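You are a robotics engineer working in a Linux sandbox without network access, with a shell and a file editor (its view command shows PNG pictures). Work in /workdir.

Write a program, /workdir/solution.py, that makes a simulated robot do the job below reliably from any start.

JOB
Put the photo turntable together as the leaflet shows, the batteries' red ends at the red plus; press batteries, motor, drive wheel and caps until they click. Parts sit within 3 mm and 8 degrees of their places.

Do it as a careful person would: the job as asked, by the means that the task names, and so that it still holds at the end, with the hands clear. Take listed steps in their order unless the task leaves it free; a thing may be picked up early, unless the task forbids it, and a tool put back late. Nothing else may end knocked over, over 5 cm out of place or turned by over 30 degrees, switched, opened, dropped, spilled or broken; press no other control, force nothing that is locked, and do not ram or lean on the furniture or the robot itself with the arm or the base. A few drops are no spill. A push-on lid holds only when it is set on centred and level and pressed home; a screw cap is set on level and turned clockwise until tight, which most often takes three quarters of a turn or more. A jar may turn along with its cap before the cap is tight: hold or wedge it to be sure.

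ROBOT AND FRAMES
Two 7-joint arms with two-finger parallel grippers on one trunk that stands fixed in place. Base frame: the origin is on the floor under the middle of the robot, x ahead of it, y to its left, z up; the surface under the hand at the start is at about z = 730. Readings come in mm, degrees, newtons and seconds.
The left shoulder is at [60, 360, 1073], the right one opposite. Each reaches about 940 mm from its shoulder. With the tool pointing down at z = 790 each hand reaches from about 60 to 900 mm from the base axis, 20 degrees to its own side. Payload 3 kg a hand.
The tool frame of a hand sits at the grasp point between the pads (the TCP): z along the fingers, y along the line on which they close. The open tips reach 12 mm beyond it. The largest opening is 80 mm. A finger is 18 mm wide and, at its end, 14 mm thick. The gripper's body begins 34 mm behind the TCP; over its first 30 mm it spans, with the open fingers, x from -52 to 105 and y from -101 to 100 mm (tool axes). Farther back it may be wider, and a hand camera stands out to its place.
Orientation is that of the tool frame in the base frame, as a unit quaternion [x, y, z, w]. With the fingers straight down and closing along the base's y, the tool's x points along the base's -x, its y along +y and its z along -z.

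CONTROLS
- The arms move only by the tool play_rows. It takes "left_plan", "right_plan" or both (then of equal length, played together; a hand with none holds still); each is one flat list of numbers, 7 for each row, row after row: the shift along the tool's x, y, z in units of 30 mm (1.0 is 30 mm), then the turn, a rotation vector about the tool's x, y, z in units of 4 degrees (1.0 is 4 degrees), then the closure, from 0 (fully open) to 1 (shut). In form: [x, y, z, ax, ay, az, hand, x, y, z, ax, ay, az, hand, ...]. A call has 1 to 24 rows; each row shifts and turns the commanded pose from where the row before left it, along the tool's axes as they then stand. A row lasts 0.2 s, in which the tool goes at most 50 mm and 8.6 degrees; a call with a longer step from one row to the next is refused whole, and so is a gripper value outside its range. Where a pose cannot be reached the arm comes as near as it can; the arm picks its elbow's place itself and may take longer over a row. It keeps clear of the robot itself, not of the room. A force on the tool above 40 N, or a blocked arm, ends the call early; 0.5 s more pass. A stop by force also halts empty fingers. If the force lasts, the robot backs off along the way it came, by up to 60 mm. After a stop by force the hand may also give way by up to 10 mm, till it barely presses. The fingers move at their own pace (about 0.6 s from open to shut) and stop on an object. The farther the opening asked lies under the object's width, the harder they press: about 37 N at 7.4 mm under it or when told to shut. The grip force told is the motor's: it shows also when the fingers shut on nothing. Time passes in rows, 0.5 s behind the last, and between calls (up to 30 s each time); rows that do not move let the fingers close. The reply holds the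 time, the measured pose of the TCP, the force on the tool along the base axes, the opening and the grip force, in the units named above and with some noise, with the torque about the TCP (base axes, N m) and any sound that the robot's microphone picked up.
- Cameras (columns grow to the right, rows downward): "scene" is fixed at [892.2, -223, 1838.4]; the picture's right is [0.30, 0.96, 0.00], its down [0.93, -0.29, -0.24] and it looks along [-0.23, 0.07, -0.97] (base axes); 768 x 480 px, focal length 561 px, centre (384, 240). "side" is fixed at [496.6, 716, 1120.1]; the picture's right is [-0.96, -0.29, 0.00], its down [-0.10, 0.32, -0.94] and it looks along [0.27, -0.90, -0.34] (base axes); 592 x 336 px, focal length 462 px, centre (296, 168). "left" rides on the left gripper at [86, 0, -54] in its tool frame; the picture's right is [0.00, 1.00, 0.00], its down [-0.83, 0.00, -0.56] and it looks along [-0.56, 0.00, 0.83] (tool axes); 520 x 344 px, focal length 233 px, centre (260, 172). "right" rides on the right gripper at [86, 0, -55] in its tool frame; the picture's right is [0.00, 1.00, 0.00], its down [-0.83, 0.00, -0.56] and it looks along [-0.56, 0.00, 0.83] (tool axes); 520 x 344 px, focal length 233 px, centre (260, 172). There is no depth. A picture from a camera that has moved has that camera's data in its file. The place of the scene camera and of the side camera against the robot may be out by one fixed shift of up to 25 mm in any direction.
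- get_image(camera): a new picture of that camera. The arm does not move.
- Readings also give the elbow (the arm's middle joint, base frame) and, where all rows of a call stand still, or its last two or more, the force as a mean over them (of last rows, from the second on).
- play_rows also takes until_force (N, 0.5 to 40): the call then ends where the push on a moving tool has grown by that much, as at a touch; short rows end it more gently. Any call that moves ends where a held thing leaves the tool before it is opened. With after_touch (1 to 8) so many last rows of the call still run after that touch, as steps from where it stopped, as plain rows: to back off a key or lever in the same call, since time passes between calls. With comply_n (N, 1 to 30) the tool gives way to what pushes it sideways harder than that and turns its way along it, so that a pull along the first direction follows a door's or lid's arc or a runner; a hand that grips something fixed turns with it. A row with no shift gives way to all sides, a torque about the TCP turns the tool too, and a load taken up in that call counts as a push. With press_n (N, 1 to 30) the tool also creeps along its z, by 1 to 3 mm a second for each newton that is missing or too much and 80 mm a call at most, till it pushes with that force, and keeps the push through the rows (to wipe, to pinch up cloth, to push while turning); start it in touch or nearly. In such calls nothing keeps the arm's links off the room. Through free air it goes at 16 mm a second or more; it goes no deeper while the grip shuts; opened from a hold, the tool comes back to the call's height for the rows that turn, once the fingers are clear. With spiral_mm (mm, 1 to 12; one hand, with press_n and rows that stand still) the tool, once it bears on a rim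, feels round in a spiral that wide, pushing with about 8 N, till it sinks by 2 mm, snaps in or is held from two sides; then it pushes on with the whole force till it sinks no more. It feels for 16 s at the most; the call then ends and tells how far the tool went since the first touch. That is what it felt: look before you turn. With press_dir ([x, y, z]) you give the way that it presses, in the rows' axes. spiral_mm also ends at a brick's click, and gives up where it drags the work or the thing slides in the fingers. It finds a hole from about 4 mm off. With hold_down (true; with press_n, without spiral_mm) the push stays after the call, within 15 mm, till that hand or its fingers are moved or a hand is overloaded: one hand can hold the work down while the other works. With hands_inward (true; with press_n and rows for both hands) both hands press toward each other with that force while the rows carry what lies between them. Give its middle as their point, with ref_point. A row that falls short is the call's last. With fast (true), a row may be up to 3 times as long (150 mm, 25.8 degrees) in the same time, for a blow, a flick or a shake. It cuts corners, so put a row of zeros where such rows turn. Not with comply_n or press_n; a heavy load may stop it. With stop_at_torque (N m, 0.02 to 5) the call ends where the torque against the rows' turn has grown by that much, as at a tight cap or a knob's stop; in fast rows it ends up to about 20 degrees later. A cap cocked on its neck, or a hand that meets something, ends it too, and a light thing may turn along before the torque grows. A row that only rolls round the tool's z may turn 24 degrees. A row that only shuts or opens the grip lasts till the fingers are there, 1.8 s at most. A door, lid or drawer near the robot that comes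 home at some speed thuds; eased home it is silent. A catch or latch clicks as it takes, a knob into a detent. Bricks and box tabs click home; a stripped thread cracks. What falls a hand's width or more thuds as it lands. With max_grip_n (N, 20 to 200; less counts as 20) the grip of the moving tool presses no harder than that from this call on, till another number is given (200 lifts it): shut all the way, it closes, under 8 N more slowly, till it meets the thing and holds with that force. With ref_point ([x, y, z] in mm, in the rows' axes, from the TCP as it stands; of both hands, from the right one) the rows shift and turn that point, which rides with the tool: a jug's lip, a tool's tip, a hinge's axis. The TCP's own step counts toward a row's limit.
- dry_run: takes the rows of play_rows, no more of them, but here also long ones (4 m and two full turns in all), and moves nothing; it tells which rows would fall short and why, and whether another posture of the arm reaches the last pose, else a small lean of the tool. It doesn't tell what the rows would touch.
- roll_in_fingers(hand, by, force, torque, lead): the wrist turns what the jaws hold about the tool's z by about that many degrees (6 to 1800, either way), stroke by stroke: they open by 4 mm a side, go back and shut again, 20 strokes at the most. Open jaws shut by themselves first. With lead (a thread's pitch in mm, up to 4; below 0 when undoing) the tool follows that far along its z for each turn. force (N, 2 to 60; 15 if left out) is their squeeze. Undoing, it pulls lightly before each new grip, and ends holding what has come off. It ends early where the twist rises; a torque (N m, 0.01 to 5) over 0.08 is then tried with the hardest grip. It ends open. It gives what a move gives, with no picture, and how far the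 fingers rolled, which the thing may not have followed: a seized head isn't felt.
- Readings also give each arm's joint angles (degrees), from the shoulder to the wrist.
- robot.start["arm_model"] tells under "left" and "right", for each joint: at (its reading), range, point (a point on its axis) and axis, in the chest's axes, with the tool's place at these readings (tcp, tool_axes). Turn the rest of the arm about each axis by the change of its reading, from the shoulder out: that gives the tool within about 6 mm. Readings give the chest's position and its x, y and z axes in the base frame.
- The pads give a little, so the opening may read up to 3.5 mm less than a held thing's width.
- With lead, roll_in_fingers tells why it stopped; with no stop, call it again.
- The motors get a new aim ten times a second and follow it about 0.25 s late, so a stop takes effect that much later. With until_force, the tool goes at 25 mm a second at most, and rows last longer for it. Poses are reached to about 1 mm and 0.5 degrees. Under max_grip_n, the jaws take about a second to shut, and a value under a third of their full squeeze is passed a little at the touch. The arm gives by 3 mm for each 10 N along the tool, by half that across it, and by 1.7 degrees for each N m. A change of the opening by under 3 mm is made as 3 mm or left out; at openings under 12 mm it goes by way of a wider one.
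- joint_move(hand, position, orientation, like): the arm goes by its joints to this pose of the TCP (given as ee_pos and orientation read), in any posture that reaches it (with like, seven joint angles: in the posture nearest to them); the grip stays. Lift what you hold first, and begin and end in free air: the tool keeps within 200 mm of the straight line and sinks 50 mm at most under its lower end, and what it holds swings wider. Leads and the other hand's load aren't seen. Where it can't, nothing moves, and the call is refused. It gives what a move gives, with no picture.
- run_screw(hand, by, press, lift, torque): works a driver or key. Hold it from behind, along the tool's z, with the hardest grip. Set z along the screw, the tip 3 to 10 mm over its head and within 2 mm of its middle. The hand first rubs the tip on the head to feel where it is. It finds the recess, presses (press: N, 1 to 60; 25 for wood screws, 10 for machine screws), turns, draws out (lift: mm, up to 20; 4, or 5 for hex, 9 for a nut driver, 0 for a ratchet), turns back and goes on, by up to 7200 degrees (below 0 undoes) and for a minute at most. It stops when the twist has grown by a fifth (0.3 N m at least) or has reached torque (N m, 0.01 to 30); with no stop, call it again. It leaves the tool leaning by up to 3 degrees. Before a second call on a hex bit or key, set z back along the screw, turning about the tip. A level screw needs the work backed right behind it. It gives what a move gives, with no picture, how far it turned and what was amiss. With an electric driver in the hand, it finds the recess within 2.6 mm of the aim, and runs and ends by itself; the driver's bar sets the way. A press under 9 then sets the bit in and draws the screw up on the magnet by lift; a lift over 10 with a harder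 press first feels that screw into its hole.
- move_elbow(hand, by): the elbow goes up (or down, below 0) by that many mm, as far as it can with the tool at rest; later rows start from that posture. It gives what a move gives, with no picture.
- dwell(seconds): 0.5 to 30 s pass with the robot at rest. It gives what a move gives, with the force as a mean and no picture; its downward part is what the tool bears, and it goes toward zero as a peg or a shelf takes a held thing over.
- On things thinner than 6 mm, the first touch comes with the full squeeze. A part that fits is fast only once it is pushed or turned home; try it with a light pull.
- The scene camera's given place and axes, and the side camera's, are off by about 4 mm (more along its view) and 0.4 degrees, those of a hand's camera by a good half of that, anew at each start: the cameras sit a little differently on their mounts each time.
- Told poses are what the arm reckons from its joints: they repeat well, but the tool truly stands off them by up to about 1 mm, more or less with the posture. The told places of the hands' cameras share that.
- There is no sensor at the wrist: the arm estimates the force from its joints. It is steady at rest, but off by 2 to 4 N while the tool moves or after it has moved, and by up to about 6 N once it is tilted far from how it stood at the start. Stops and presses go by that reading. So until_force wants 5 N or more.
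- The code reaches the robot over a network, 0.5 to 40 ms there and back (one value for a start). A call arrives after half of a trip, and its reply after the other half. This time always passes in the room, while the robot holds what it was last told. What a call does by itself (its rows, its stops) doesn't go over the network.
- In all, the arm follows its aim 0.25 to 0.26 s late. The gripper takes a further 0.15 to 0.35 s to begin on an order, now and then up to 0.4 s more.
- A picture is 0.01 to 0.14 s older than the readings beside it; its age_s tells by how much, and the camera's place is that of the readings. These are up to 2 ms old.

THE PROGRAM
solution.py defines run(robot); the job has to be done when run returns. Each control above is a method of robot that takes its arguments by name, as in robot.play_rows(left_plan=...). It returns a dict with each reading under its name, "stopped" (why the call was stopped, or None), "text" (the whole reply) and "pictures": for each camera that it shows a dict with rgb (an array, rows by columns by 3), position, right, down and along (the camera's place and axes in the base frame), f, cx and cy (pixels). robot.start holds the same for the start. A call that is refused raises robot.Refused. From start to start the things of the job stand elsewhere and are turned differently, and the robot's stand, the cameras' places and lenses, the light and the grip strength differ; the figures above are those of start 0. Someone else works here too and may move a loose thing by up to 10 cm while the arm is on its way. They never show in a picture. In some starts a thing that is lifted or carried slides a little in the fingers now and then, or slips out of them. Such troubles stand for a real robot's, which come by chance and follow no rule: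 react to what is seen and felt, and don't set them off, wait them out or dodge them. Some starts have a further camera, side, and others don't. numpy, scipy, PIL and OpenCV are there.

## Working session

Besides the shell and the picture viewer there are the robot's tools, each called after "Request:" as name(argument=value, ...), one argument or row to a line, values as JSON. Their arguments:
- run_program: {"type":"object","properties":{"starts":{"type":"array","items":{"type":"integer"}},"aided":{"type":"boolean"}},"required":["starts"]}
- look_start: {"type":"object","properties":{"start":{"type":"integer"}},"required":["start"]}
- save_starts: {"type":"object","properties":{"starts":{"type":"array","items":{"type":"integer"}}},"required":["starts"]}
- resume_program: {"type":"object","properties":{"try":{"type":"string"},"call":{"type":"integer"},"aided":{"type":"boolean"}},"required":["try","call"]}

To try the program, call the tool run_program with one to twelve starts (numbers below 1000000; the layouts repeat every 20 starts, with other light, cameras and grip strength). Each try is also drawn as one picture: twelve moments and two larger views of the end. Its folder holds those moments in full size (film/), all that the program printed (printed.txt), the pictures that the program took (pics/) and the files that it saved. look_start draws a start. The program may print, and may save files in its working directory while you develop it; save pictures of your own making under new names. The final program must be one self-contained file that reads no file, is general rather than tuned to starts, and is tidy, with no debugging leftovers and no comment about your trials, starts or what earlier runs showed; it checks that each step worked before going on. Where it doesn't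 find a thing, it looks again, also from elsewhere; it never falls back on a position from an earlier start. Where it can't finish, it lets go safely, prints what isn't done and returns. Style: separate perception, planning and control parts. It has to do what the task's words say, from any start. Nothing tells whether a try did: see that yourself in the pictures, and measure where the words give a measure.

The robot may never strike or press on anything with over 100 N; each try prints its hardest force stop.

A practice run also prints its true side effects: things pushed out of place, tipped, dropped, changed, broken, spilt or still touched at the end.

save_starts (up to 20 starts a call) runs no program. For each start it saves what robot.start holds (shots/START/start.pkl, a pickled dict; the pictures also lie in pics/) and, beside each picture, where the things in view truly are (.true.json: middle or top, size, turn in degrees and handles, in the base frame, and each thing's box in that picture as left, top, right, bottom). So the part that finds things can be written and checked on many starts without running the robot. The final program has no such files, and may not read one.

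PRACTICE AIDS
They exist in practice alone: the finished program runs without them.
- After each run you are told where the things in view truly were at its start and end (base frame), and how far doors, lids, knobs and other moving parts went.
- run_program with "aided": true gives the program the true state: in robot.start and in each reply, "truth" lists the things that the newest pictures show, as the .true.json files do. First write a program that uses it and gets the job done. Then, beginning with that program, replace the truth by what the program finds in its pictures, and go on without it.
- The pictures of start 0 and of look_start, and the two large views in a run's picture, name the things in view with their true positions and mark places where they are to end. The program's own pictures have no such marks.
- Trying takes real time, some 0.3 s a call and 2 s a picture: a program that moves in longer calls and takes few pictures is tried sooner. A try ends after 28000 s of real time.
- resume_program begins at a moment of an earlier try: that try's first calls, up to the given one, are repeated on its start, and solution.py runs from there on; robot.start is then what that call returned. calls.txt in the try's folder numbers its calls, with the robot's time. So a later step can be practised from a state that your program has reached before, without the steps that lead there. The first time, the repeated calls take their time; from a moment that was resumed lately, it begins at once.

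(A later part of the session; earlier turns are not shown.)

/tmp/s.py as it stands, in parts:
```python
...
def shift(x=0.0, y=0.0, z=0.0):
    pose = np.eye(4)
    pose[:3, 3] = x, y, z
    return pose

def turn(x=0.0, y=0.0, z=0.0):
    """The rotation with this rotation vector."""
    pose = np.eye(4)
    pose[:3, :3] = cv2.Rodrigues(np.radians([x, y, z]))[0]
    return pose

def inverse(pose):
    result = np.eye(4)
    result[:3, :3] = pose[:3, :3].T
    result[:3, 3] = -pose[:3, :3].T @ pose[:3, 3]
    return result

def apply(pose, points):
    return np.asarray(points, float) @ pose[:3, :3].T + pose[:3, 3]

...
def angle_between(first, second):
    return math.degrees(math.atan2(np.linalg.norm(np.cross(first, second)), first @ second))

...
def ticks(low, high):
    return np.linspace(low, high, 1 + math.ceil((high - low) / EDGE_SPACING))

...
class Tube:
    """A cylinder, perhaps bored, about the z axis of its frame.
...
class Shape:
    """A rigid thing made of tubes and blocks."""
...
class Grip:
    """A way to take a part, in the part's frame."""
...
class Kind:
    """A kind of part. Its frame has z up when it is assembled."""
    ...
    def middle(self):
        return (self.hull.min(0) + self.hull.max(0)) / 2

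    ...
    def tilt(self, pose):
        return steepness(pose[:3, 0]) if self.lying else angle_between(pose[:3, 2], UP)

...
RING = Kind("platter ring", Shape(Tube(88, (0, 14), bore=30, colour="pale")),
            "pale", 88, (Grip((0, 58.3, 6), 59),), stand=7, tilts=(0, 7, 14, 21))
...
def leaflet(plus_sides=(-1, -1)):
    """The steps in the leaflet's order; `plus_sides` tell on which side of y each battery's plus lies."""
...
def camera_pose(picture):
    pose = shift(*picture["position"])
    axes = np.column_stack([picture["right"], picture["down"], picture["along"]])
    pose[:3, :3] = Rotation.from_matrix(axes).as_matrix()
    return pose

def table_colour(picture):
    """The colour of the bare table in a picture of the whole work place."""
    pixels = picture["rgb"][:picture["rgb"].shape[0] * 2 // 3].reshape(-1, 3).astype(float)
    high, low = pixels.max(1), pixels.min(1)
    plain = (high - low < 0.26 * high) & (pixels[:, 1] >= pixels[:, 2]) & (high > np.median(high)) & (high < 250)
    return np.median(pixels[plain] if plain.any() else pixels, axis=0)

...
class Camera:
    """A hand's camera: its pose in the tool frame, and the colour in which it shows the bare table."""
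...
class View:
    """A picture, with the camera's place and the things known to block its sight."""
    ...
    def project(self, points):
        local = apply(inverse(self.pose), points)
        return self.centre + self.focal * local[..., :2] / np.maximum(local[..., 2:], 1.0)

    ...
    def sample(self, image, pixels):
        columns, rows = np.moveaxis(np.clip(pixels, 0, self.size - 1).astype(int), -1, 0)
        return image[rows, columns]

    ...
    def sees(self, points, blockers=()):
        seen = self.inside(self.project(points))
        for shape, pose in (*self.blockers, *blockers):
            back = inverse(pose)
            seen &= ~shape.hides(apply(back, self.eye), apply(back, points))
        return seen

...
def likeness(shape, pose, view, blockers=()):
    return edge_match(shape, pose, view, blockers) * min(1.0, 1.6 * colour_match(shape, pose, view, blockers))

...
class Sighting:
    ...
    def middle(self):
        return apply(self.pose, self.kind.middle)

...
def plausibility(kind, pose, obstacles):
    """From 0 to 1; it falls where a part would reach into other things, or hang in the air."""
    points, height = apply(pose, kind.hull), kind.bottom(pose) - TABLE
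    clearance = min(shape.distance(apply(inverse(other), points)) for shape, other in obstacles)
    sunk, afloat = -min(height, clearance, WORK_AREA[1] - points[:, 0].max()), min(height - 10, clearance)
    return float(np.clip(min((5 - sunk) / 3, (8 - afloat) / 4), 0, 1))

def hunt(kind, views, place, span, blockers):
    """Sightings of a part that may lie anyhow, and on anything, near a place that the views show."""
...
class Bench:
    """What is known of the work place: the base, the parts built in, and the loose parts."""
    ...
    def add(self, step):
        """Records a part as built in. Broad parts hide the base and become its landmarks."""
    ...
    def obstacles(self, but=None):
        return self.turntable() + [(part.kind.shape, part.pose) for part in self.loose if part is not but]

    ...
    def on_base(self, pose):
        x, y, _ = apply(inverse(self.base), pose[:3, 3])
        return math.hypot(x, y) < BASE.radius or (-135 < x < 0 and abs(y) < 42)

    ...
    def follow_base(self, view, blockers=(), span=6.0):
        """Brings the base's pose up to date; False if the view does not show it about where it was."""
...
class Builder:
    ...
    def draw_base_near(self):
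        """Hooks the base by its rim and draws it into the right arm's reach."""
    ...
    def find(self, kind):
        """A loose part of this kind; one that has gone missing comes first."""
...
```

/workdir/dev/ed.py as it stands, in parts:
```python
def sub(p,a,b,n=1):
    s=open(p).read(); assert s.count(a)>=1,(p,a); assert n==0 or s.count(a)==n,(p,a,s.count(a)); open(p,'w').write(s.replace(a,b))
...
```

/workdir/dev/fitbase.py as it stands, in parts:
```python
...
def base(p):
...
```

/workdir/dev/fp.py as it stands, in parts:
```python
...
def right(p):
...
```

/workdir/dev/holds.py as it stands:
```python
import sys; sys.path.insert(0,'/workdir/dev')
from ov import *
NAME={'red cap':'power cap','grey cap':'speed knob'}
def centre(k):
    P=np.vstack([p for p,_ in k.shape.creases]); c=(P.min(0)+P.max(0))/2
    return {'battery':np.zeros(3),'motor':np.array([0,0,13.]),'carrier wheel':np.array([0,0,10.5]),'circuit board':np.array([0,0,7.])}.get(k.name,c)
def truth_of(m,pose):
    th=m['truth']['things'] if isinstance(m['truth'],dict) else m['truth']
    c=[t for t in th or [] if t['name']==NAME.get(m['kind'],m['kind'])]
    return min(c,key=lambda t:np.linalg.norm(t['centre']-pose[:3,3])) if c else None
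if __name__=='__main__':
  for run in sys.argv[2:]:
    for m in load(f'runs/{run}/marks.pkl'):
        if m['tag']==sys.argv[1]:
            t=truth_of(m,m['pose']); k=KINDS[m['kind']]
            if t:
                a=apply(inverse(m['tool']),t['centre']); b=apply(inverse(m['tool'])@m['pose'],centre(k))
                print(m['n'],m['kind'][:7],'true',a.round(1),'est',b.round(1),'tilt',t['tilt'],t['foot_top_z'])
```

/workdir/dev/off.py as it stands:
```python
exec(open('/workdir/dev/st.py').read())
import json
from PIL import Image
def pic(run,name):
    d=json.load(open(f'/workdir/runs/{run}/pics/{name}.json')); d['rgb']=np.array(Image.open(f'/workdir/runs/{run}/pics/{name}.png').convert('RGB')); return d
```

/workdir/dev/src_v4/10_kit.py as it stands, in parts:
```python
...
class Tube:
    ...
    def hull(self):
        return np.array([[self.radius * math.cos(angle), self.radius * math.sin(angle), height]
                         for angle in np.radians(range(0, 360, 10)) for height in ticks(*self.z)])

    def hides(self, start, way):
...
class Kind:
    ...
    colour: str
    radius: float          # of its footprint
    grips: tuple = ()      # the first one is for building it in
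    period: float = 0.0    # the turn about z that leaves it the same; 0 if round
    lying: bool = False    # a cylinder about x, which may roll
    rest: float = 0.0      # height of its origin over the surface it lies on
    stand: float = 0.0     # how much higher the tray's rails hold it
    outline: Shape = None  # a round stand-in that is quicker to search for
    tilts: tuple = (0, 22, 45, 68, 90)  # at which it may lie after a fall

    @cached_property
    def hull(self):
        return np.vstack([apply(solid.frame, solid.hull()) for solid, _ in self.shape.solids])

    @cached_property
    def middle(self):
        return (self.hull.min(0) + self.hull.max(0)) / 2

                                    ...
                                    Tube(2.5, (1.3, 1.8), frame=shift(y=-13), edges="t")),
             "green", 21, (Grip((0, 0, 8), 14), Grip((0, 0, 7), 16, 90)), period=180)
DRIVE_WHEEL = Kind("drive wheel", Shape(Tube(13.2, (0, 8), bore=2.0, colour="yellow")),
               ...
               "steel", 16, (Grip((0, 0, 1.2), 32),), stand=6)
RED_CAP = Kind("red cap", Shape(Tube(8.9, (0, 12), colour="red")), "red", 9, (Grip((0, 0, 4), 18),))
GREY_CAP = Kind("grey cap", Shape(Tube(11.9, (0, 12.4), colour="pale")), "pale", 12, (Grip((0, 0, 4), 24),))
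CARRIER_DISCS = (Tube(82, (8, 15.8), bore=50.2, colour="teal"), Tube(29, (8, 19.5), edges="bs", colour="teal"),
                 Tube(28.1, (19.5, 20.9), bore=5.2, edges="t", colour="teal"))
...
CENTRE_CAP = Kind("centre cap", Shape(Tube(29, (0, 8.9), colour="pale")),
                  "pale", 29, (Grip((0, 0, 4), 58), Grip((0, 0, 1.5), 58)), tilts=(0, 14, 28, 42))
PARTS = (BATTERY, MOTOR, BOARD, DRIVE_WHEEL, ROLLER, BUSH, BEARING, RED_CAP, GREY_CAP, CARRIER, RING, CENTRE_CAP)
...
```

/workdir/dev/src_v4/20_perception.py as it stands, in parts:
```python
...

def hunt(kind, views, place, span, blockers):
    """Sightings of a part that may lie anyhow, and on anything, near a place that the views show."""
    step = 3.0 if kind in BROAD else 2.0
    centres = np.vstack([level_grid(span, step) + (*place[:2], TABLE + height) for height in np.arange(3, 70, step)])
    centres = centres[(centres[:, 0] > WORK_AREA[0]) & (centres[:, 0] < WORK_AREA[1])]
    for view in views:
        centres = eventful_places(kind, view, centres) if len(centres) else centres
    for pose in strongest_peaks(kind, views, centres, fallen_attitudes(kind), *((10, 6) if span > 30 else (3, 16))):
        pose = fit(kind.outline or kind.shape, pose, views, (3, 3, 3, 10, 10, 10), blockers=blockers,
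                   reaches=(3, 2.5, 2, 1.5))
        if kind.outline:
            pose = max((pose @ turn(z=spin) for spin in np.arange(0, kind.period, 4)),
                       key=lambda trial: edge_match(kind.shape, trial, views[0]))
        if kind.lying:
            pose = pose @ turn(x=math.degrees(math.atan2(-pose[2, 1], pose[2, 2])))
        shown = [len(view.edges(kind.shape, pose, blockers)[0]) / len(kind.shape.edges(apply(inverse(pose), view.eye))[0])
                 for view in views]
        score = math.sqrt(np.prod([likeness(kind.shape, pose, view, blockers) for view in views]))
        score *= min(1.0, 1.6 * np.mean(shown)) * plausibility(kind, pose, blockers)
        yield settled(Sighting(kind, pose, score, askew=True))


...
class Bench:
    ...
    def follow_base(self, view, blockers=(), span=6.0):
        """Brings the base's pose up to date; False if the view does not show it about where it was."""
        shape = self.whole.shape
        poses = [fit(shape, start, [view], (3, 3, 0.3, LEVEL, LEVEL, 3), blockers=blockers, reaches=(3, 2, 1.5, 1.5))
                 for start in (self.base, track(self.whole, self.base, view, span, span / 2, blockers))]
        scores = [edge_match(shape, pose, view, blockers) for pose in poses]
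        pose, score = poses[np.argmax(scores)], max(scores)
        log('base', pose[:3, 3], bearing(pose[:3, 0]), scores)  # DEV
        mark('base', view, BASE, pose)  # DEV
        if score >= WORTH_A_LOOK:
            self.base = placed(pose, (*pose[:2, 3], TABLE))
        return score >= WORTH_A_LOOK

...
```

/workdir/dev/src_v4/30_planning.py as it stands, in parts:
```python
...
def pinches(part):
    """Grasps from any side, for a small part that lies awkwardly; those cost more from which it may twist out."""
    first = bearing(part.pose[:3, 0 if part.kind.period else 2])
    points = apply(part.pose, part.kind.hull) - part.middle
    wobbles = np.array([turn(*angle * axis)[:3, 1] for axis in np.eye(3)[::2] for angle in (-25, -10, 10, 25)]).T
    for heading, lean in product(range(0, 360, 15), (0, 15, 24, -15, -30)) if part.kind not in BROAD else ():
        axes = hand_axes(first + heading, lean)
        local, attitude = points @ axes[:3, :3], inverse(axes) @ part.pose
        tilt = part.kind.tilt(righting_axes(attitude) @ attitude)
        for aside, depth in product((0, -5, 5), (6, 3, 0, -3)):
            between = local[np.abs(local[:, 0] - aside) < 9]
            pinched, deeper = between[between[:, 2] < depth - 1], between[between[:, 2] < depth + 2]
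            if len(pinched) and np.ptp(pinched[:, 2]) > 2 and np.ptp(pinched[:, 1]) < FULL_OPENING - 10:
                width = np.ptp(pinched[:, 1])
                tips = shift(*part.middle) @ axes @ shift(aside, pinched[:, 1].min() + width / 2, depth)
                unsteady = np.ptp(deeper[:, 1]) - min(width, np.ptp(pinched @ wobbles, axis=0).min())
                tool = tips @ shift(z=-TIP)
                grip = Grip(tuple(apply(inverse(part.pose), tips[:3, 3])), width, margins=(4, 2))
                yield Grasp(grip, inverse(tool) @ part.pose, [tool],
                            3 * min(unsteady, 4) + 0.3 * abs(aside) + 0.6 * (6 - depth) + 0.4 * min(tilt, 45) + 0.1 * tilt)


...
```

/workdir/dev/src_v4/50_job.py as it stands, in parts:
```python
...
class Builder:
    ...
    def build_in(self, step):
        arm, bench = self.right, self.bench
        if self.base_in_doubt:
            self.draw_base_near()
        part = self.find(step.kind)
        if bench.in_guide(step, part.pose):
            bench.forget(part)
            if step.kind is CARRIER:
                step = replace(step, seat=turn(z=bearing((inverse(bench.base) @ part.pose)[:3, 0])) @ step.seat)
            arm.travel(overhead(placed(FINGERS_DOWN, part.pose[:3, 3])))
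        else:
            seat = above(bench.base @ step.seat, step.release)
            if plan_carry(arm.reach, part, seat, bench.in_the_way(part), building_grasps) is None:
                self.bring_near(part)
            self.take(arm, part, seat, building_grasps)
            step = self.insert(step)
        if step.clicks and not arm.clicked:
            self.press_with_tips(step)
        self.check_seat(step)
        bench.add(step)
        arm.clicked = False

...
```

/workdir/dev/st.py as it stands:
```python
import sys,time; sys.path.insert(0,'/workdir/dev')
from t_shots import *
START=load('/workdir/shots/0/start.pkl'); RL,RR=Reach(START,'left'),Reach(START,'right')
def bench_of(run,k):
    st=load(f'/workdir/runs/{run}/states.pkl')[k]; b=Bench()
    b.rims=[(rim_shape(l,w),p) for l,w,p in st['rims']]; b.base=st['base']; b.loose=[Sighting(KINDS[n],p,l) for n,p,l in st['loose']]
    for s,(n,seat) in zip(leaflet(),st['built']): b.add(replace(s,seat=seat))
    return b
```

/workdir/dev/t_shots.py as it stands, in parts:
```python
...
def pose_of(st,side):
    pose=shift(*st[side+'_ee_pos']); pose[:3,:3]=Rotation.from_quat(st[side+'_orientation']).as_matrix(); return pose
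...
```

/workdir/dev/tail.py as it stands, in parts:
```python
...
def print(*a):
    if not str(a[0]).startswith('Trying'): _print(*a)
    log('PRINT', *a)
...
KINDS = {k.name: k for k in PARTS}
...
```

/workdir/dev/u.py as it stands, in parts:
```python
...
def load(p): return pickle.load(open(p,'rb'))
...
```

View /workdir/pics/m.png

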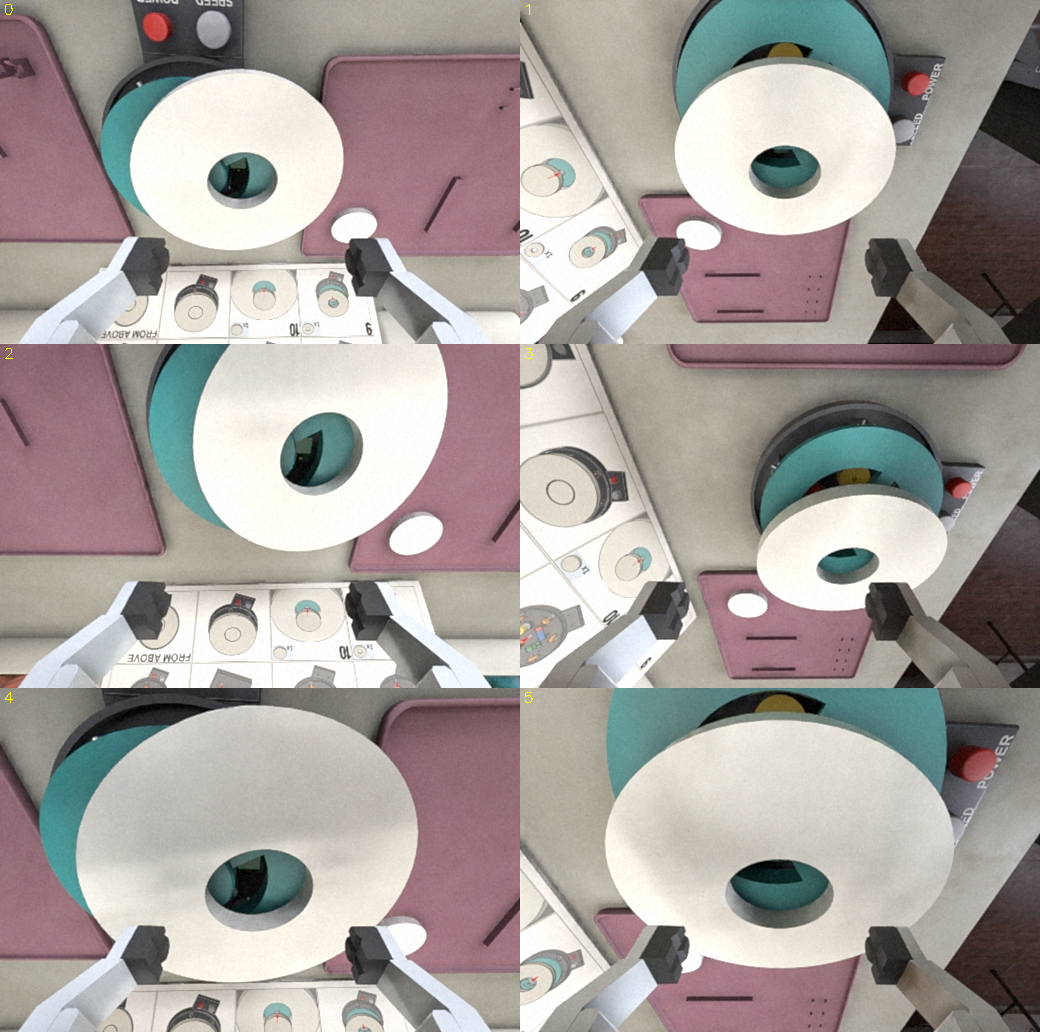

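```bash
cd /workdir; cat dev/t_shots.py | head -40; cat dev/u.py | head -50
```

```text
import sys,time; sys.path.insert(0,'/workdir/dev')
from ov import *
def pose_of(st,side):
    pose=shift(*st[side+'_ee_pos']); pose[:3,:3]=Rotation.from_quat(st[side+'_orientation']).as_matrix(); return pose
def startviews(n):
    st=load(f'/workdir/shots/{n}/start.pkl')
    for side in ('left','right'):
        pic=st['pictures'][side]; t=pose_of(st,side)
        yield View(pic,Camera(inverse(t)@camera_pose(pic),table_colour(st['pictures']['left'] if side=='left' else pic)),t,80)
if __name__=='__main__':
  for n in map(int,sys.argv[1:]):
    b=Bench(); b.base=shift(810,-220,730)
    v=next(startviews(n)); b.scan(v,(BATTERY,BOARD,RED_CAP,GREY_CAP,RING,CENTRE_CAP,MOTOR,BEARING,ROLLER,BUSH))
    print(n,' '.join(f'{p.kind.name[:5]}:{p.likeness:.2f}' for p in sorted(b.loose,key=lambda p:p.kind.name)))
import numpy as np, pickle, cv2, math, json
from PIL import Image, ImageDraw
from scipy.spatial.transform import Rotation as Rot
def load(p): return pickle.load(open(p,'rb'))
def axes(p): return np.array([p['right'],p['down'],p['along']],float)
def proj(p,X):
    c=(np.atleast_2d(X)-p['position'])@axes(p).T
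    return np.c_[p['cx']+p['f']*c[:,0]/c[:,2],p['cy']+p['f']*c[:,1]/c[:,2]]
def back(p,u,v,z):
    d=np.array([(u-p['cx'])/p['f'],(v-p['cy'])/p['f'],1])@axes(p)
    return p['position']+d*(z-p['position'][2])/d[2]
def ortho(p,cx,cy,z,half,res=0.25):
    n=int(2*half/res); g=(np.arange(n)-n/2+.5)*res
    X,Y=np.meshgrid(cx-g,cy-g,indexing='ij')
    uv=proj(p,np.c_[X.ravel(),Y.ravel(),np.full(X.size,z)]).astype(np.float32)-0.5
    return cv2.remap(p['rgb'],uv[:,0].reshape(n,n),uv[:,1].reshape(n,n),cv2.INTER_CUBIC)
def gam(a,g=0.6): return (255*(a/255.)**g).astype(np.uint8)
def mont(ims,cols,out='/workdir/pics/m.png',sc=1,labels=None):
    ims=[cv2.resize(np.ascontiguousarray(i),None,fx=sc,fy=sc,interpolation=cv2.INTER_CUBIC if sc>1 else cv2.INTER_AREA) if sc!=1 else i for i in ims]
    h=max(i.shape[0] for i in ims); w=max(i.shape[1] for i in ims)
    W=np.zeros((h*((len(ims)+cols-1)//cols),w*cols,3),np.uint8)
    for k,i in enumerate(ims):
        y,x=(k//cols)*h,(k%cols)*w
        W[y:y+i.shape[0],x:x+i.shape[1]]=i
        cv2.putText(W,str(labels[k] if labels else k),(x+3,y+14),0,0.5,(255,255,0),1)
    Image.fromarray(W).save(out)
```

```bash
cd /workdir; cat dev/ov.py; cat >> dev/off.py <<'E'
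def views_of(run,names,white=None):
    p0=pic(run,'000_right'); st=load('/workdir/shots/0/start.pkl')
    out=[]
    for n in names:
        p=pic(run,n); side=n.split('_')[1]
        mount=inverse(pose_of(st,side))@camera_pose(st['pictures'][side])
        out.append(View(p,Camera(mount,white if white is not None else table_colour(p)),camera_pose(p)@inverse(mount),80))
    return out
E
python3 - <<'E'
exec(open('/workdir/dev/off.py').read())
run='026_start411'
import glob
fs=sorted(glob.glob(f'/workdir/runs/{run}/pics/*right.png'))
w=table_colour(pic(run,fs[1].split('/')[-1][:-4])); print(w,fs[1])
b=Bench(); b.base=shift(749.5,-200,730)@turn(z=-2)
for s in leaflet()[:16]: b.add(s)
for names,place,span in ((['601_right','603_right'],(750,-141,830),120),(['610_right','612_right'],(748,-156,790),14)):
    vs=views_of(run,names,w)
    print(b.follow_base(vs[0],span=12), b.base[:3,3])
    t=time.time()
    for p in hunt(RING,vs,np.array(place),span,b.obstacles()):
        print(p.middle.round(1),round(RING.tilt(p.pose),1),round(p.likeness,2),[round(likeness(RING.shape,p.pose,v,b.obstacles()),2) for v in vs],round(plausibility(RING,p.pose,b.obstacles()),2))
    print(time.time()-t)
E
```

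```text
import sys; sys.path.insert(0,'/workdir/dev')
from u import load,mont,gam
exec(''.join(open(f'/workdir/src/{f}').read() for f in ('00_head.py','10_kit.py','20_perception.py','30_planning.py')))
def log(*a): pass
def mark(*a): pass
KINDS={k.name:k for k in (BASE,)+PARTS}
def mk(m): return View(m['pic'],Camera(m['mount'],m['white']),m['tool'],m['opening'])
def draw(v,kind,pose,size=380,blockers=()):
    P,T=v.edges(kind.shape,pose,blockers); px=v.project(apply(pose,P))
    if not len(px): px=v.project(pose[:3,3][None])
    c=(px.min(0)+px.max(0))/2; h=max(np.ptp(px,axis=0).max()/2+10,24); s=size/2/h
    M=np.array([[s,0,size/2-s*c[0]+s*.5-.5],[0,s,size/2-s*c[1]+s*.5-.5]])
    im=cv2.warpAffine(gam(v.raw[0]['rgb'],.7),M,(size,size),flags=cv2.INTER_CUBIC)
    for p in (px-c)*s+size/2: cv2.circle(im,tuple(((p-.5)*8).astype(int)),8,(0,255,0),-1,cv2.LINE_AA,3)
    return im
if __name__=='__main__':
    M=load(f'/workdir/runs/{sys.argv[1]}/marks.pkl'); sel=[m for m in M if any(a==str(m['n'])+m['tag'][0] or a==m['kind'].split()[-1] or a==m['tag'] for a in sys.argv[3:])]
    mont([draw(mk(m),KINDS[m['kind']],m['pose'],300) for m in sel],int(sys.argv[2]),labels=[f"{m['n']}{m['tag']}" for m in sel])
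[165. 161. 149.] /workdir/runs/026_start411/pics/007_right.png
False [ 749.5 -200.   730. ]
[ 747.1 -156.4  789. ] 7.4 0.0 [0.84, 0.69] 0.0
[ 747.2 -156.4  789. ] 7.4 0.0 [0.8, 0.72] 0.0
[ 747.2 -156.4  789. ] 7.4 0.0 [0.8, 0.71] 0.0
[ 747.1 -156.5  789.1] 7.3 0.0 [0.85, 0.66] 0.0
[ 747.1 -156.5  789.1] 7.3 0.0 [0.86, 0.65] 0.0
[ 746.5 -156.3  791. ] 12.8 0.34 [0.41, 0.28] 1.0
[ 857.  -188.3  781.8] 20.1 0.0 [0.23, 0.11] 0.0
[ 858.1 -194.1  789.5] 21.7 0.0 [0.23, 0.12] 0.0
[ 861.  -146.9  776.3] 22.2 0.0 [0.21, 0.14] 0.0
[ 860.5 -140.2  765.6] 14.3 0.0 [0.16, 0.13] 0.0
[ 633.4 -184.9  787.1] 1.7 0.16 [0.24, 0.11] 1.0
[ 633.  -183.1  789.6] 22.2 0.08 [0.26, 0.09] 0.53
[ 633.8 -185.5  786.7] 7.3 0.07 [0.2, 0.09] 0.48
[ 633.  -182.8  787.9] 12.1 0.15 [0.23, 0.1] 1.0
[ 632.7 -180.8  787.5] 5.7 0.09 [0.27, 0.09] 0.54
[ 834.3 -100.9  795.3] 19.8 0.18 [0.18, 0.19] 1.0
[842.2 -75.8 782.8] 21.5 0.0 [0.22, 0.16] 0.0
[ 840.2 -112.1  789.3] 20.8 0.0 [0.17, 0.14] 0.0
[844.4 -61.  767. ] 6.2 0.0 [0.15, 0.19] 0.0
[847.8 -64.  772.4] 15.4 0.0 [0.21, 0.15] 0.0
[848.3 -62.1 768.9] 15.5 0.0 [0.17, 0.14] 0.0
[861.7 -17.5 736.1] 0.6 0.0 [0.11, 0.16] 0.0
22.895549297332764
False [ 749.5 -200.   730. ]
[ 746.9 -157.   789.1] 7.2 0.0 [0.94, 0.34] 0.0
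[ 745.9 -157.5  789. ] 6.5 0.41 [0.45, 0.38] 1.0
[ 749.  -155.3  789. ] 11.3 0.28 [0.33, 0.32] 0.88
[ 747.  -155.2  787.5] 12.9 0.12 [0.37, 0.23] 0.4
[ 747.1 -157.   788.9] 6.9 0.01 [0.83, 0.4] 0.01
[ 745.6 -160.3  788.5] 5.5 0.13 [0.32, 0.3] 0.43
[ 746.3 -155.4  786.6] 13.5 0.15 [0.22, 0.19] 0.72
[ 748.8 -160.8  789.8] 4.4 0.28 [0.32, 0.24] 1.0
[ 746.5 -155.5  795.7] 6.3 0.24 [0.26, 0.22] 1.0
[ 748.8 -157.6  792.4] 13.0 0.2 [0.22, 0.19] 1.0
[ 746.6 -155.7  797.3] 12.4 0.18 [0.27, 0.26] 0.69
[ 746.1 -156.   782.5] 12.6 0.16 [0.29, 0.25] 0.6
[ 748.  -160.2  784.3] 21.4 0.13 [0.23, 0.19] 0.6
[ 746.4 -160.9  785.5] 15.7 0.17 [0.24, 0.22] 0.72
[ 746.4 -158.2  782. ] 23.0 0.25 [0.25, 0.25] 1.0
[ 745.7 -157.8  782.1] 20.2 0.16 [0.28, 0.24] 0.62
1.9805476665496826
```

```bash
cd /workdir; cat dev/rl.py; python3 dev/rl.py 025_start313 13 | cut -c1-220 | head -70
```

```text
# rl.py RUN STEP : condensed recovery log
import sys,re
L=open(f'/workdir/runs/{sys.argv[1]}/log.txt').read().split('\n')
st=[i for i,l in enumerate(L) if '=== step' in l]+[len(L)]
for k in sys.argv[2:]:
  a=next(i for i in st if f'=== step {k} ' in L[i]); b=st[st.index(a)+1]; skip=0
  for l in L[a:b]:
    if re.search(r'home_in|base \[|held \[|at grasp|free z|leave \(|probe|down \[|press|touch|heard: snap',l) and 'set down' not in l: continue
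    l=re.sub(r'(-?\d{2,})\.\d+',r'\1',l); l=re.sub(r'-?0\.00','0',l).replace('PRINT Trying again, as the','>>')
    if 'strays' in l:
        if l.endswith('()'): skip+=1; continue
        l=re.sub(r'(\([^()]*\) \([^()]*\)) \([^()]*\)\)$',r'\1)',l)
    print((f'({skip} empty) ' if skip else '')+l[:130]); skip=0
 411 === step 13 red cap t 581 real 921 (-7 52 25 85 -26 48 -64) (1 -7 -10 141 -2 46 -8)
 413 observe red cap [773 -5.18 733] [0 0 0] 0.89
 413 take building_grasps (0 [0 -4.00 0]) 18 30 20 4.53
 416 observe red cap [772 -5.34 735] [0 0 0] 0.84
 420 closed 17 36
 425 INJECT red cap 0.51 [680 -153 830]
 425 >> red cap was dropped
 430 strays 120 (([713 -149 743] 6 0.82) ([783 -214 753] 65 0.49))
 434 strays 14 (([713 -150 742] 3 0.84) ([711 -163 757] 66 0.38))
 436 observe red cap [712 -149 742] [3.88 -0.06 2.54] 0.87
 436 take building_grasps (47 [9.77 -5.39 0]) 18 25 0.18 16
 439 observe red cap [712 -150 743] [2.92 -1.28 47] 0.92
 443 closed 15 37
 475 >> red cap did not go in
 480 set down [671 -401 736] 0.09 [-1.20 1.40 0.90]
 482 >> red cap may have settled anyhow
 488 strays 120 (([671 -401 736] 0 0.83))
 492 strays 14 (([671 -401 736] 0 0.85) ([670 -398 746] 40 0.31))
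 494 observe red cap [671 -401 736] [0 0 1.25] 0.87
 494 take building_grasps (1.25 [0 0 0]) 18 30 32 2.36
 497 observe red cap [672 -401 735] [0 0 1.25] 0.89
 501 closed 16 37
 533 >> red cap did not go in
 538 set down [672 -401 735] 0.25 [-0.90 0.60 0.20]
 542 observe red cap [671 -401 736] [0 0 -0.24] 0.87
 542 take building_grasps (-0.24 [0 0 0]) 18 30 32 2.33
 545 observe red cap [672 -401 735] [0 0 -0.24] 0.90
 549 closed 16 37
 581 >> red cap did not go in
 586 set down [672 -401 735] 0.60 [-0.80 -1.20 0.90]
 590 observe red cap [670 -401 737] [0 0 0.22] 0.86
 590 take building_grasps (0.22 [0 0 0]) 18 30 32 2.33
 593 observe red cap [672 -401 735] [0 0 0.22] 0.92
 597 closed 16 36
 629 >> red cap did not go in
 634 set down [671 -401 735] 0.24 [-1.00 1.80 0.70]
 638 observe red cap [670 -401 736] [0 0 -0.12] 0.88
 638 take building_grasps (-0.12 [0 0 0]) 18 30 32 2.33
 641 observe red cap [671 -401 735] [0 0 -0.12] 0.90
 645 closed 16 37
 677 >> red cap did not go in
 682 set down [673 -401 735] 0.13 [0.40 0.30 0.10]
 686 observe red cap [672 -401 736] [0 0 0.33] 0.85
 686 take building_grasps (0.33 [0 0 0]) 18 30 32 2.33
 689 observe red cap [673 -401 735] [0 0 0.33] 0.91
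 693 closed 16 37
 725 >> red cap did not go in
 730 set down [671 -401 735] 0.13 [-0.80 0.90 -0.40]
 734 observe red cap [670 -400 737] [0 0 -0.01] 0.88
 734 take building_grasps (-0.01 [0 0 0]) 18 30 31 2.32
 737 observe red cap [671 -400 735] [0 0 -0.01] 0.90
 741 closed 16 36
 773 >> red cap did not go in
 778 set down [672 -400 735] 0.55 [-1.50 1.20 3.80]
 782 observe red cap [670 -400 736] [0 0 -0.01] 0.83
 782 take building_grasps (-0.01 [0 0 0]) 18 30 31 2.32
 785 observe red cap [671 -400 735] [0 0 -0.01] 0.92
 789 closed 16 37
 821 >> red cap did not go in
 824 TIMEOUT
 824 end t 1050
```

```bash
cd /workdir; python3 dev/rl.py 025_start317 9 | cut -c1-150 | head -60; python3 dev/rl.py 025_start328 1 | cut -c1-150 | head -50
```

```text
 310 === step 9 roller t 465 real 760 (-24 57 34 84 -36 50 -72) (6 -7 -14 141 -3 46 -7)
 312 observe roller [667 -663 743] [0 0 90] 0.64
 312 take building_grasps (90 [0 0 0]) 22 29 4.21 5.27
 315 observe roller [667 -665 746] [0 0 90] 0.60
 319 closed 20 36
 324 INJECT roller 0.92 [679 -511 830]
 324 >> roller was dropped
 329 strays 120 (([675 -477 745] 0 0.59))
 333 strays 14 (([675 -477 745] 0 0.60))
 335 observe roller [674 -477 745] [0 0 55] 0.58
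 335 take building_grasps (55 [0 0 0]) 22 34 9.70 4.32
 338 observe roller [675 -478 746] [0 0 55] 0.59
 341 >> fingers met something beside the roller
 347 strays 120 (([675 -477 746] 0 0.58))
 351 strays 14 (([675 -477 745] 0 0.60))
 353 spot right [813 -465 745] [0 0 0]
 355 observe roller [675 -477 745] [-0.14 0.27 56] 0.59
 355 take pinches (-33 [0 0 0]) 26 34 10 4.40
 358 observe roller [675 -477 746] [-0.57 1.10 55] 0.59
 361 >> fingers met something beside the roller
 367 strays 120 (([675 -477 746] 0 0.61))
 371 strays 14 (([675 -477 746] 0 0.61))
 373 no way 12
 373 >> fingers cannot get at the roller
 377 strays 120 (([675 -477 746] 0 0.53))
 381 strays 14 (([675 -477 745] 0 0.55))
 383 observe roller [675 -477 744] [0 0 56] 0.60
 383 take building_grasps (56 [0 0 0]) 22 34 10 4.33
 386 observe roller [675 -477 745] [0 0 -123] 0.61
 389 >> fingers met something beside the roller
 395 strays 120 (([675 -477 746] 0 0.55))
 399 strays 14 (([675 -477 746] 0 0.57))
 401 spot right [814 -469 745] [0 0 0]
 403 observe roller [676 -477 746] [-0.28 0.52 56] 0.62
 403 take pinches (-33 [0 0 0]) 26 34 10 4.56
 406 observe roller [675 -477 746] [-0.51 0.96 55] 0.60
 409 >> fingers met something beside the roller
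 415 strays 120 (([675 -477 747] 0 0.55))
 419 strays 14 (([675 -477 746] 0 0.55))
 421 spot right [814 -469 745] [0 0 0]
 423 observe roller [674 -477 746] [1.23 -2.20 57] 0.69
 423 >> fingers cannot get at the roller
 425 no way 12
 425 >> fingers cannot get at the roller
 429 strays 120 (([675 -477 746] 0 0.50))
 433 strays 14 (([675 -477 746] 0 0.49))
 437 strays 120 (([675 -477 746] 0 0.48))
 441 strays 14 (([675 -477 746] 0 0.49))
(2 empty)  451 observe roller [675 -477 745] [0 0 56] 0.59
 451 take building_grasps (56 [0 0 0]) 22 34 9.92 4.33
 454 observe roller [675 -477 745] [0 0 56] 0.61
 457 >> fingers met something beside the roller
 463 strays 120 (([675 -477 746] 0 0.49))
 467 strays 14 (([675 -477 746] 0 0.48))
 471 strays 120 (([675 -477 746] 0 0.49))
 475 strays 14 (([675 -477 745] 0 0.49))
(2 empty)  485 spot right [819 -468 745] [0 0 0]
 487 observe roller [676 -477 746] [-0.68 -0.37 -123] 0.61
 487 take pinches (-33 [0 0 0]) 26 34 10 4.60
 490 observe roller [676 -477 746] [-0.71 -0.39 -123] 0.51
  87 === step 1 battery t 151 real 186 (-7 76 35 44 -32 82 -72) (-10 -7 1 141 0 46 -9)
  89 observe battery [675 143 742] [0 0 -86] 0.86
  89 take building_grasps (93 [3.99 0.23 0]) 14 26 5.40 9.18
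  92 observe battery [675 143 742] [0 0 -86] 0.77
  96 closed 13 25
 101 INJECT battery 0.18 [720 -233 829]
 101 >> battery was dropped
 106 strays 120 (([723 -204 749] 0 0.73) ([731 -191 749] 1 0.46))
 110 strays 14 (([723 -204 749] 0 0.79) ([731 -191 749] 0 0.50))
 112 observe battery [724 -204 749] [0.28 0.16 -122] 0.84
 112 take building_grasps (57 [0.23 -0.14 0]) 14 21 0.56 15
 115 observe battery [724 -204 749] [0.31 0.20 -122] 0.80
 118 >> fingers met something beside the battery
 124 strays 120 (([724 -204 749] 0 0.72))
 128 strays 14 (([724 -204 749] 0 0.79) ([732 -191 749] 0 0.50))
 130 spot right [613 -156 737] [0 0 0]
 132 observe battery [723 -204 749] [-0.51 -0.40 -122] 0.78
 132 take pinches (-32 [-12 -20 0]) 48 56 -0.19 32
 135 observe battery [724 -204 749] [-0.17 -0.12 -122] 0.75
 138 >> fingers met something beside the battery
 144 strays 120 (([726 -203 754] 19 0.46) ([724 -202 746] 1 0.44))
 148 strays 14 (([724 -203 749] 0 0.79) ([717 -205 758] 0 0.33))
 150 no way 12
 150 >> fingers cannot get at the battery
 154 strays 120 (([724 -204 749] 1 0.63))
 158 strays 14 (([724 -204 749] 0 0.71) ([732 -191 749] 0 0.49))
 160 observe battery [724 -204 749] [0.34 0.19 -122] 0.80
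 160 take building_grasps (57 [-3.98 -6.95 0]) 14 21 0.43 16
 163 observe battery [724 -204 749] [5.16 -8.26 -122] 0.80
 166 >> fingers met something beside the battery
 172 strays 120 (([724 -203 749] 0 0.65))
 176 strays 14 (([724 -204 749] 0 0.71) ([732 -191 749] 0 0.50))
 178 spot right [611 -156 737] [0 0 0]
 180 observe battery [724 -204 749] [0.01 0 -122] 0.77
 180 take pinches (12 [3.32 -14 0]) 29 37 0.12 30
 183 observe battery [724 -204 749] [-0.84 -0.05 -122] 0.77
 187 closed 0 17
 188 >> fingers did not close on the battery
 194 strays 120 (([725 -201 749] 0 0.68))
 198 strays 14 (([725 -201 749] 0 0.71) ([735 -190 749] 0 0.51))
 200 spot right [603 -136 737] [0 0 0]
 202 observe battery [725 -201 749] [-0.83 -0.37 -133] 0.80
 202 take moving_grasps (-43 [-1.21 -0.24 0]) 49 61 -0.42 21
 205 observe battery [725 -201 749] [6.07 -18 -132] 0.79
 208 >> fingers met something beside the battery
 214 strays 120 (([726 -200 749] 0 0.65))
 218 strays 14 (([727 -201 749] 0 0.70) ([737 -190 749] 0 0.51))
 220 spot right [602 -145 737] [0 0 0]
 222 observe battery [726 -200 749] [0.49 0.24 -133] 0.75
 222 take pinches (-88 [-23 -0.65 0]) 22 30 -0.11 38
```

```bash
cd /workdir; python3 dev/rl.py 025_start327 16 | cut -c1-150 | head -50; python3 dev/rl.py 025_start314 17 | cut -c1-150 | head -30; cat dev/cl.py
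```

```text
 599 === step 16 platter ring t 863 real 1618 (11 46 3 90 -5 40 14) (7 -7 -15 141 -2 46 -7)
 603 spot left [739 34 735] [0 0 0]
 605 observe platter ring [821 151 742] [-0.11 0.07 0] 0.97
 605 take moving_grasps (0 [-0.11 0.07 0]) 59 71 7.08 2.95
 608 observe platter ring [821 151 742] [-0.15 -0.04 0] 0.94
 612 closed 58 24
 617 set down [740 35 741] 0.06 [-1.10 0.90 1.20]
 622 observe platter ring [739 34 741] [3.50 1.74 -0.12] 0.92
 622 take building_grasps (14 [3.51 1.74 0]) 59 71 2.95 6.62
 625 observe platter ring [739 34 741] [-1.71 5.10 -165] 0.90
 629 closed 58 24
 632 >> platter ring has slid in the fingers
 636 set down [740 35 740] 3.75 [0 -0.50 4.10]
 640 observe platter ring [740 34 741] [2.65 -5.47 179] 0.91
 640 take building_grasps (-0.28 [3.49 1.68 0]) 59 71 2.56 6.22
 643 observe platter ring [740 34 741] [2.41 -5.49 179] 0.89
 647 closed 57 23
 652 INJECT platter ring 0.35 [750 -216 830]
 652 >> platter ring was dropped
(5 empty)  679 strays 120 (([747 -56 759] 17 0.85))
 684 strays 14 (([746 -56 760] 17 0.85))
 686 observe platter ring [746 -56 760] [-15 8.10 55] 0.87
 686 take building_grasps (-3.64 [-17 -0.28 0]) 59 71 15 6.82
 689 observe platter ring [746 -56 760] [-1.25 26 174] 0.86
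 693 closed 58 23
 696 TIMEOUT
 696 end t 1105

 494 === step 17 centre cap t 707 real 1319 (0 52 22 81 -22 51 30) (0 -7 -8 141 -1 46 -7)
 497 spot right [751 -16 735] [0 0 0]
 500 observe centre cap [848 -18 733] [0 0 0] 0.88
 500 take moving_grasps (-165 [6.47 -24 0]) 58 70 7.74 16
 503 observe centre cap [848 -18 734] [0 0 -165] 0.82
 507 closed 56 34
 512 set down [751 -16 734] 0.70 [-3.00 -2.50 2.20]
 517 observe centre cap [752 -16 733] [0 0 165] 0.95
 517 take building_grasps (-59 [0 0 0]) 58 70 19 8.12
 520 observe centre cap [751 -16 734] [0 0 -59] 0.76
 524 closed 56 35
 529 INJECT centre cap 0.22 [750 -146 830]
 529 >> centre cap was dropped
 534 strays 120 (([734 -62 739] 8 0.92) ([686 -104 749] 43 0.37))
 538 strays 14 (([735 -62 739] 8 0.96) ([729 -63 745] 35 0.34))
 540 observe centre cap [735 -62 739] [-8.10 0.46 1.56] 0.96
 540 take building_grasps (91 [-8.11 0.35 0]) 58 70 3.84 7.64
 543 observe centre cap [735 -62 739] [-6.23 6.99 91] 0.95
 547 closed 55 35
 564 tips [2.07 0.44 2.60]
 566 >> centre cap did not click
 571 strays 120 (([751 -201 787] 0 0.86) ([682 -110 751] 40 0.33))
 575 strays 14 (([751 -202 788] 0 0.77))
 583 tips [1.62 0.74 2.60]
 585 >> centre cap did not click
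 590 strays 120 (([751 -201 787] 0 0.83) ([862 -114 752] 44 0.33))
 594 strays 14 (([751 -201 787] 0 0.78))
 602 tips [2.57 0.19 2.60]
 604 >> centre cap did not click
 609 strays 120 (([751 -201 787] 1 0.81) ([689 -115 758] 43 0.33))
# cl.py RUN n... : show the close/hunt pairs whose second picture is call n
exec(open('/workdir/dev/hunts.py').read().split("if __name__")[0])
def pair(run,n):
    M=[m for m in load(f'/workdir/runs/{run}/marks.pkl') if m['tag'] in('hunt','close','observe')]
    i=max(j for j,m in enumerate(M) if m['n']<=n); return M[i-1],M[i]
if __name__=='__main__':
  ims=[];lab=[]
  for a in sys.argv[1:]:
    if 'start' in a: run=a; continue
    x,y=pair(run,int(a)); k=KINDS[x['kind']]
    ims+=show(dict(a=x,b=y,true=dict(centre=apply(y['pose'],k.middle))),y['pose'],220); lab+=[a,x['tag']]
  mont(ims,6,labels=lab)
```

```bash
cd /workdir; python3 dev/cl.py 025_start313 492 497 025_start314 538 025_start317 333 025_start328 110 025_start323 156 176
```

```text
(no output)
```

View /workdir/pics/m.png

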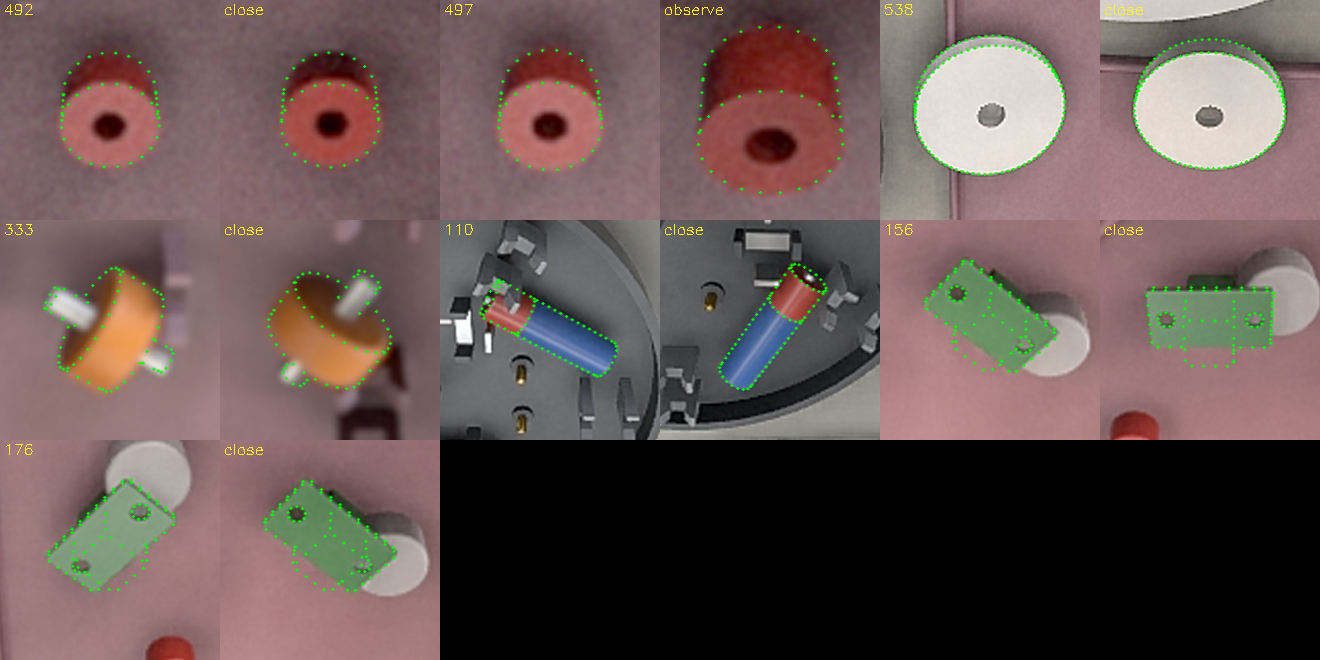

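```bash
cd /workdir; cat dev/ed.py; python3 - <<'E'
exec(open('/workdir/dev/ed.py').read())
sub(K,'''        return np.array([[self.radius * math.cos(angle), self.radius * math.sin(angle), height]
                         for angle in np.radians(range(0, 360, 10)) for height in ticks(*self.z)])
''','''        circles = [*product([self.radius], ticks(*self.z)), *product(np.arange(self.radius - 8, self.bore, -8), self.z)]
        return np.array([[radius * math.cos(angle), radius * math.sin(angle), height]
                         for angle in np.radians(range(0, 360, 10)) for radius, height in circles])
''')
sub(K,'''    tilts: tuple = (0, 22, 45, 68, 90)  # at which it may lie after a fall
''','''    socket: float = 0.0    # radius of the hole that shows only in its underside
    tilts: tuple = (0, 22, 45, 68, 90)  # at which it may lie after a fall
''')
sub(K,'''Grip((0, 0, 7), 16, 90)), period=180)''','''Grip((0, 0, 7), 16, 90)), period=180,
             tilts=(0, 22, 45, 68, 100, 133, 180))''')
sub(K,'''"red", 9, (Grip((0, 0, 4), 18),))''','''"red", 9, (Grip((0, 0, 4), 18),), socket=2.8)''')
sub(K,'''GREY_CAP = Kind("grey cap", Shape(Tube(11.9, (0, 12.4), colour="pale")), "pale", 12, (Grip((0, 0, 4), 24),))''','''GREY_CAP = Kind("grey cap", Shape(Tube(11.9, (0, 12.4), colour="pale")),
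                "pale", 12, (Grip((0, 0, 4), 24),), socket=2.8)''')
sub(K,'''Grip((0, 0, 1.5), 58)), tilts=''','''Grip((0, 0, 1.5), 58)), socket=5, tilts=''')
sub(P,'''def hunt(kind''','''def socket_evidence(kind, pose, views, blockers):
    """Above 0 if the views show a cap's socket where this pose has it, below 0 if they show none there."""
    circle = np.array([turn(z=angle)[:3, 0] for angle in range(0, 360, 45)])
    hole, face = (apply(pose, share * kind.socket * circle) for share in (0.4, 2.0))
    evidence = 0.0
    for view in views:
        facing = angle_between(pose[:3, 2], pose[:3, 3] - view.eye) < 75
        if facing and view.sees(hole, blockers).all():
            inside, around = (np.median(view.sample(view.hsv[..., 2], view.project(spots))) for spots in (hole, face))
            evidence += 0.88 - inside / max(around, 0.01)
    return evidence


def hunt(kind''')
sub(P,'''        if kind.lying:
            pose = pose @ turn(x=math''','''        if kind.socket:
            pose = max((pose, pose @ shift(z=kind.top) @ turn(x=180)),
                       key=lambda trial: socket_evidence(kind, trial, views, blockers))
        if kind.lying:
            pose = pose @ turn(x=math''')
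sub(P,'''        shape = self.whole.shape
        poses = [fit''','''        shape = self.whole.shape
        blockers = [*blockers, *[(part.kind.shape, part.pose) for part in self.loose if self.on_base(part.pose)]]
        poses = [fit''')
sub(J,'''        if self.base_in_doubt:
            self.draw_base_near()
        part = self.find(step.kind)
''','''        part = self.find(step.kind)
        if self.base_in_doubt:
            self.draw_base_near()
''')
sub(L,"(6, 3, 0, -3))","(6, 3, 0, -3, -6))")
E
python3 - <<'E'
exec(open('/workdir/dev/hunts.py').read().split("if __name__")[0])
for d in sorted(glob.glob('/workdir/runs/02[1-5]*')):
    run=d.split('/')[-1]
    try: M=[m for m in load(d+'/marks.pkl') if m['tag'] in('close',) and 'cap' in m['kind']]
    except Exception: continue
    last=None
    for a,b in zip(M[::2],M[1::2]):
        k=KINDS[a['kind']]; vs=[mk(a),mk(b)]; p=a['pose']
        s=math.sqrt(np.prod([likeness(k.shape,p,v) for v in vs]))
        if s<0.5 or (last is not None and np.linalg.norm(last-p[:3,3])<3): continue
        last=p[:3,3]
        print(run,b['n'],k.name,p[:3,3].round(),round(k.tilt(p)),round(s,2),[[round(socket_evidence(k,q,[v],[]),2) for v in vs] for q in (p,p@shift(z=k.top)@turn(x=180))])
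E
```

```text
def sub(p,a,b,n=1):
    s=open(p).read(); assert s.count(a)>=1,(p,a); assert n==0 or s.count(a)==n,(p,a,s.count(a)); open(p,'w').write(s.replace(a,b))
def between(p,a,b,new):
    s=open(p).read(); i=s.index(a); j=s.index(b,i+1) if b else len(s); open(p,'w').write(s[:i]+new+s[j:])
H,K,P,L,C,J=['/workdir/src/'+f for f in ('00_head.py','10_kit.py','20_perception.py','30_planning.py','40_control.py','50_job.py')]
T='/workdir/dev/tail.py'
024_start300 671 centre cap [ 751. -132.  792.] 0 0.81 [[0.0, 0.0], [np.float32(-0.12), np.float32(-0.12)]]
024_start301 534 centre cap [ 750. -138.  792.] 0 0.78 [[0.0, 0.0], [np.float32(-0.11), np.float32(-0.11)]]
024_start305 551 centre cap [752. -43. 735.] 0 0.94 [[0.0, 0.0], [np.float32(-0.13), np.float32(-0.12)]]
024_start305 571 centre cap [ 752. -170.  791.] 1 0.78 [[0.0, 0.0], [np.float32(-0.1), np.float32(-0.1)]]
024_start306 1076 grey cap [ 645. -154.  740.] 88 0.65 [[0.0, np.float32(-0.12)], [0.0, 0.0]]
024_start306 1088 grey cap [ 647. -142.  741.] 91 0.7 [[0.0, 0.0], [0.0, np.float32(-0.17)]]
024_start309 484 grey cap [674.  -9. 735.] 0 0.84 [[0.0, 0.0], [np.float32(-0.13), np.float32(-0.11)]]
024_start311 771 centre cap [756. -43. 735.] 0 0.91 [[0.0, 0.0], [np.float32(-0.12), np.float32(-0.12)]]
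025_start312 444 red cap [ 736. -108.  735.] 0 0.83 [[0.0, 0.0], [np.float32(-0.13), np.float32(-0.12)]]
025_start313 434 red cap [ 713. -150.  743.] 3 0.84 [[0.0, 0.0], [np.float32(0.63), np.float32(0.67)]]
025_start313 492 red cap [ 672. -401.  736.] 0 0.79 [[0.0, 0.0], [np.float32(0.72), np.float32(0.79)]]
025_start314 538 centre cap [736. -62. 739.] 8 0.96 [[0.0, 0.0], [np.float32(0.42), np.float32(0.45)]]
025_start314 575 centre cap [ 752. -202.  788.] 0 0.75 [[0.0, 0.0], [np.float32(0.42), np.float32(0.58)]]
025_start315 610 red cap [748. -26. 736.] 0 0.85 [[0.0, 0.0], [np.float32(-0.12), np.float32(-0.12)]]
025_start316 545 grey cap [ 636. -178.  744.] 1 0.85 [[0.0, 0.0], [np.float32(-0.12), np.float32(-0.13)]]
025_start318 581 grey cap [ 642. -179.  744.] 1 0.89 [[0.0, 0.0], [np.float32(-0.13), np.float32(-0.13)]]
025_start318 693 centre cap [749. -41. 735.] 0 0.94 [[0.0, 0.0], [np.float32(-0.12), np.float32(-0.12)]]
```

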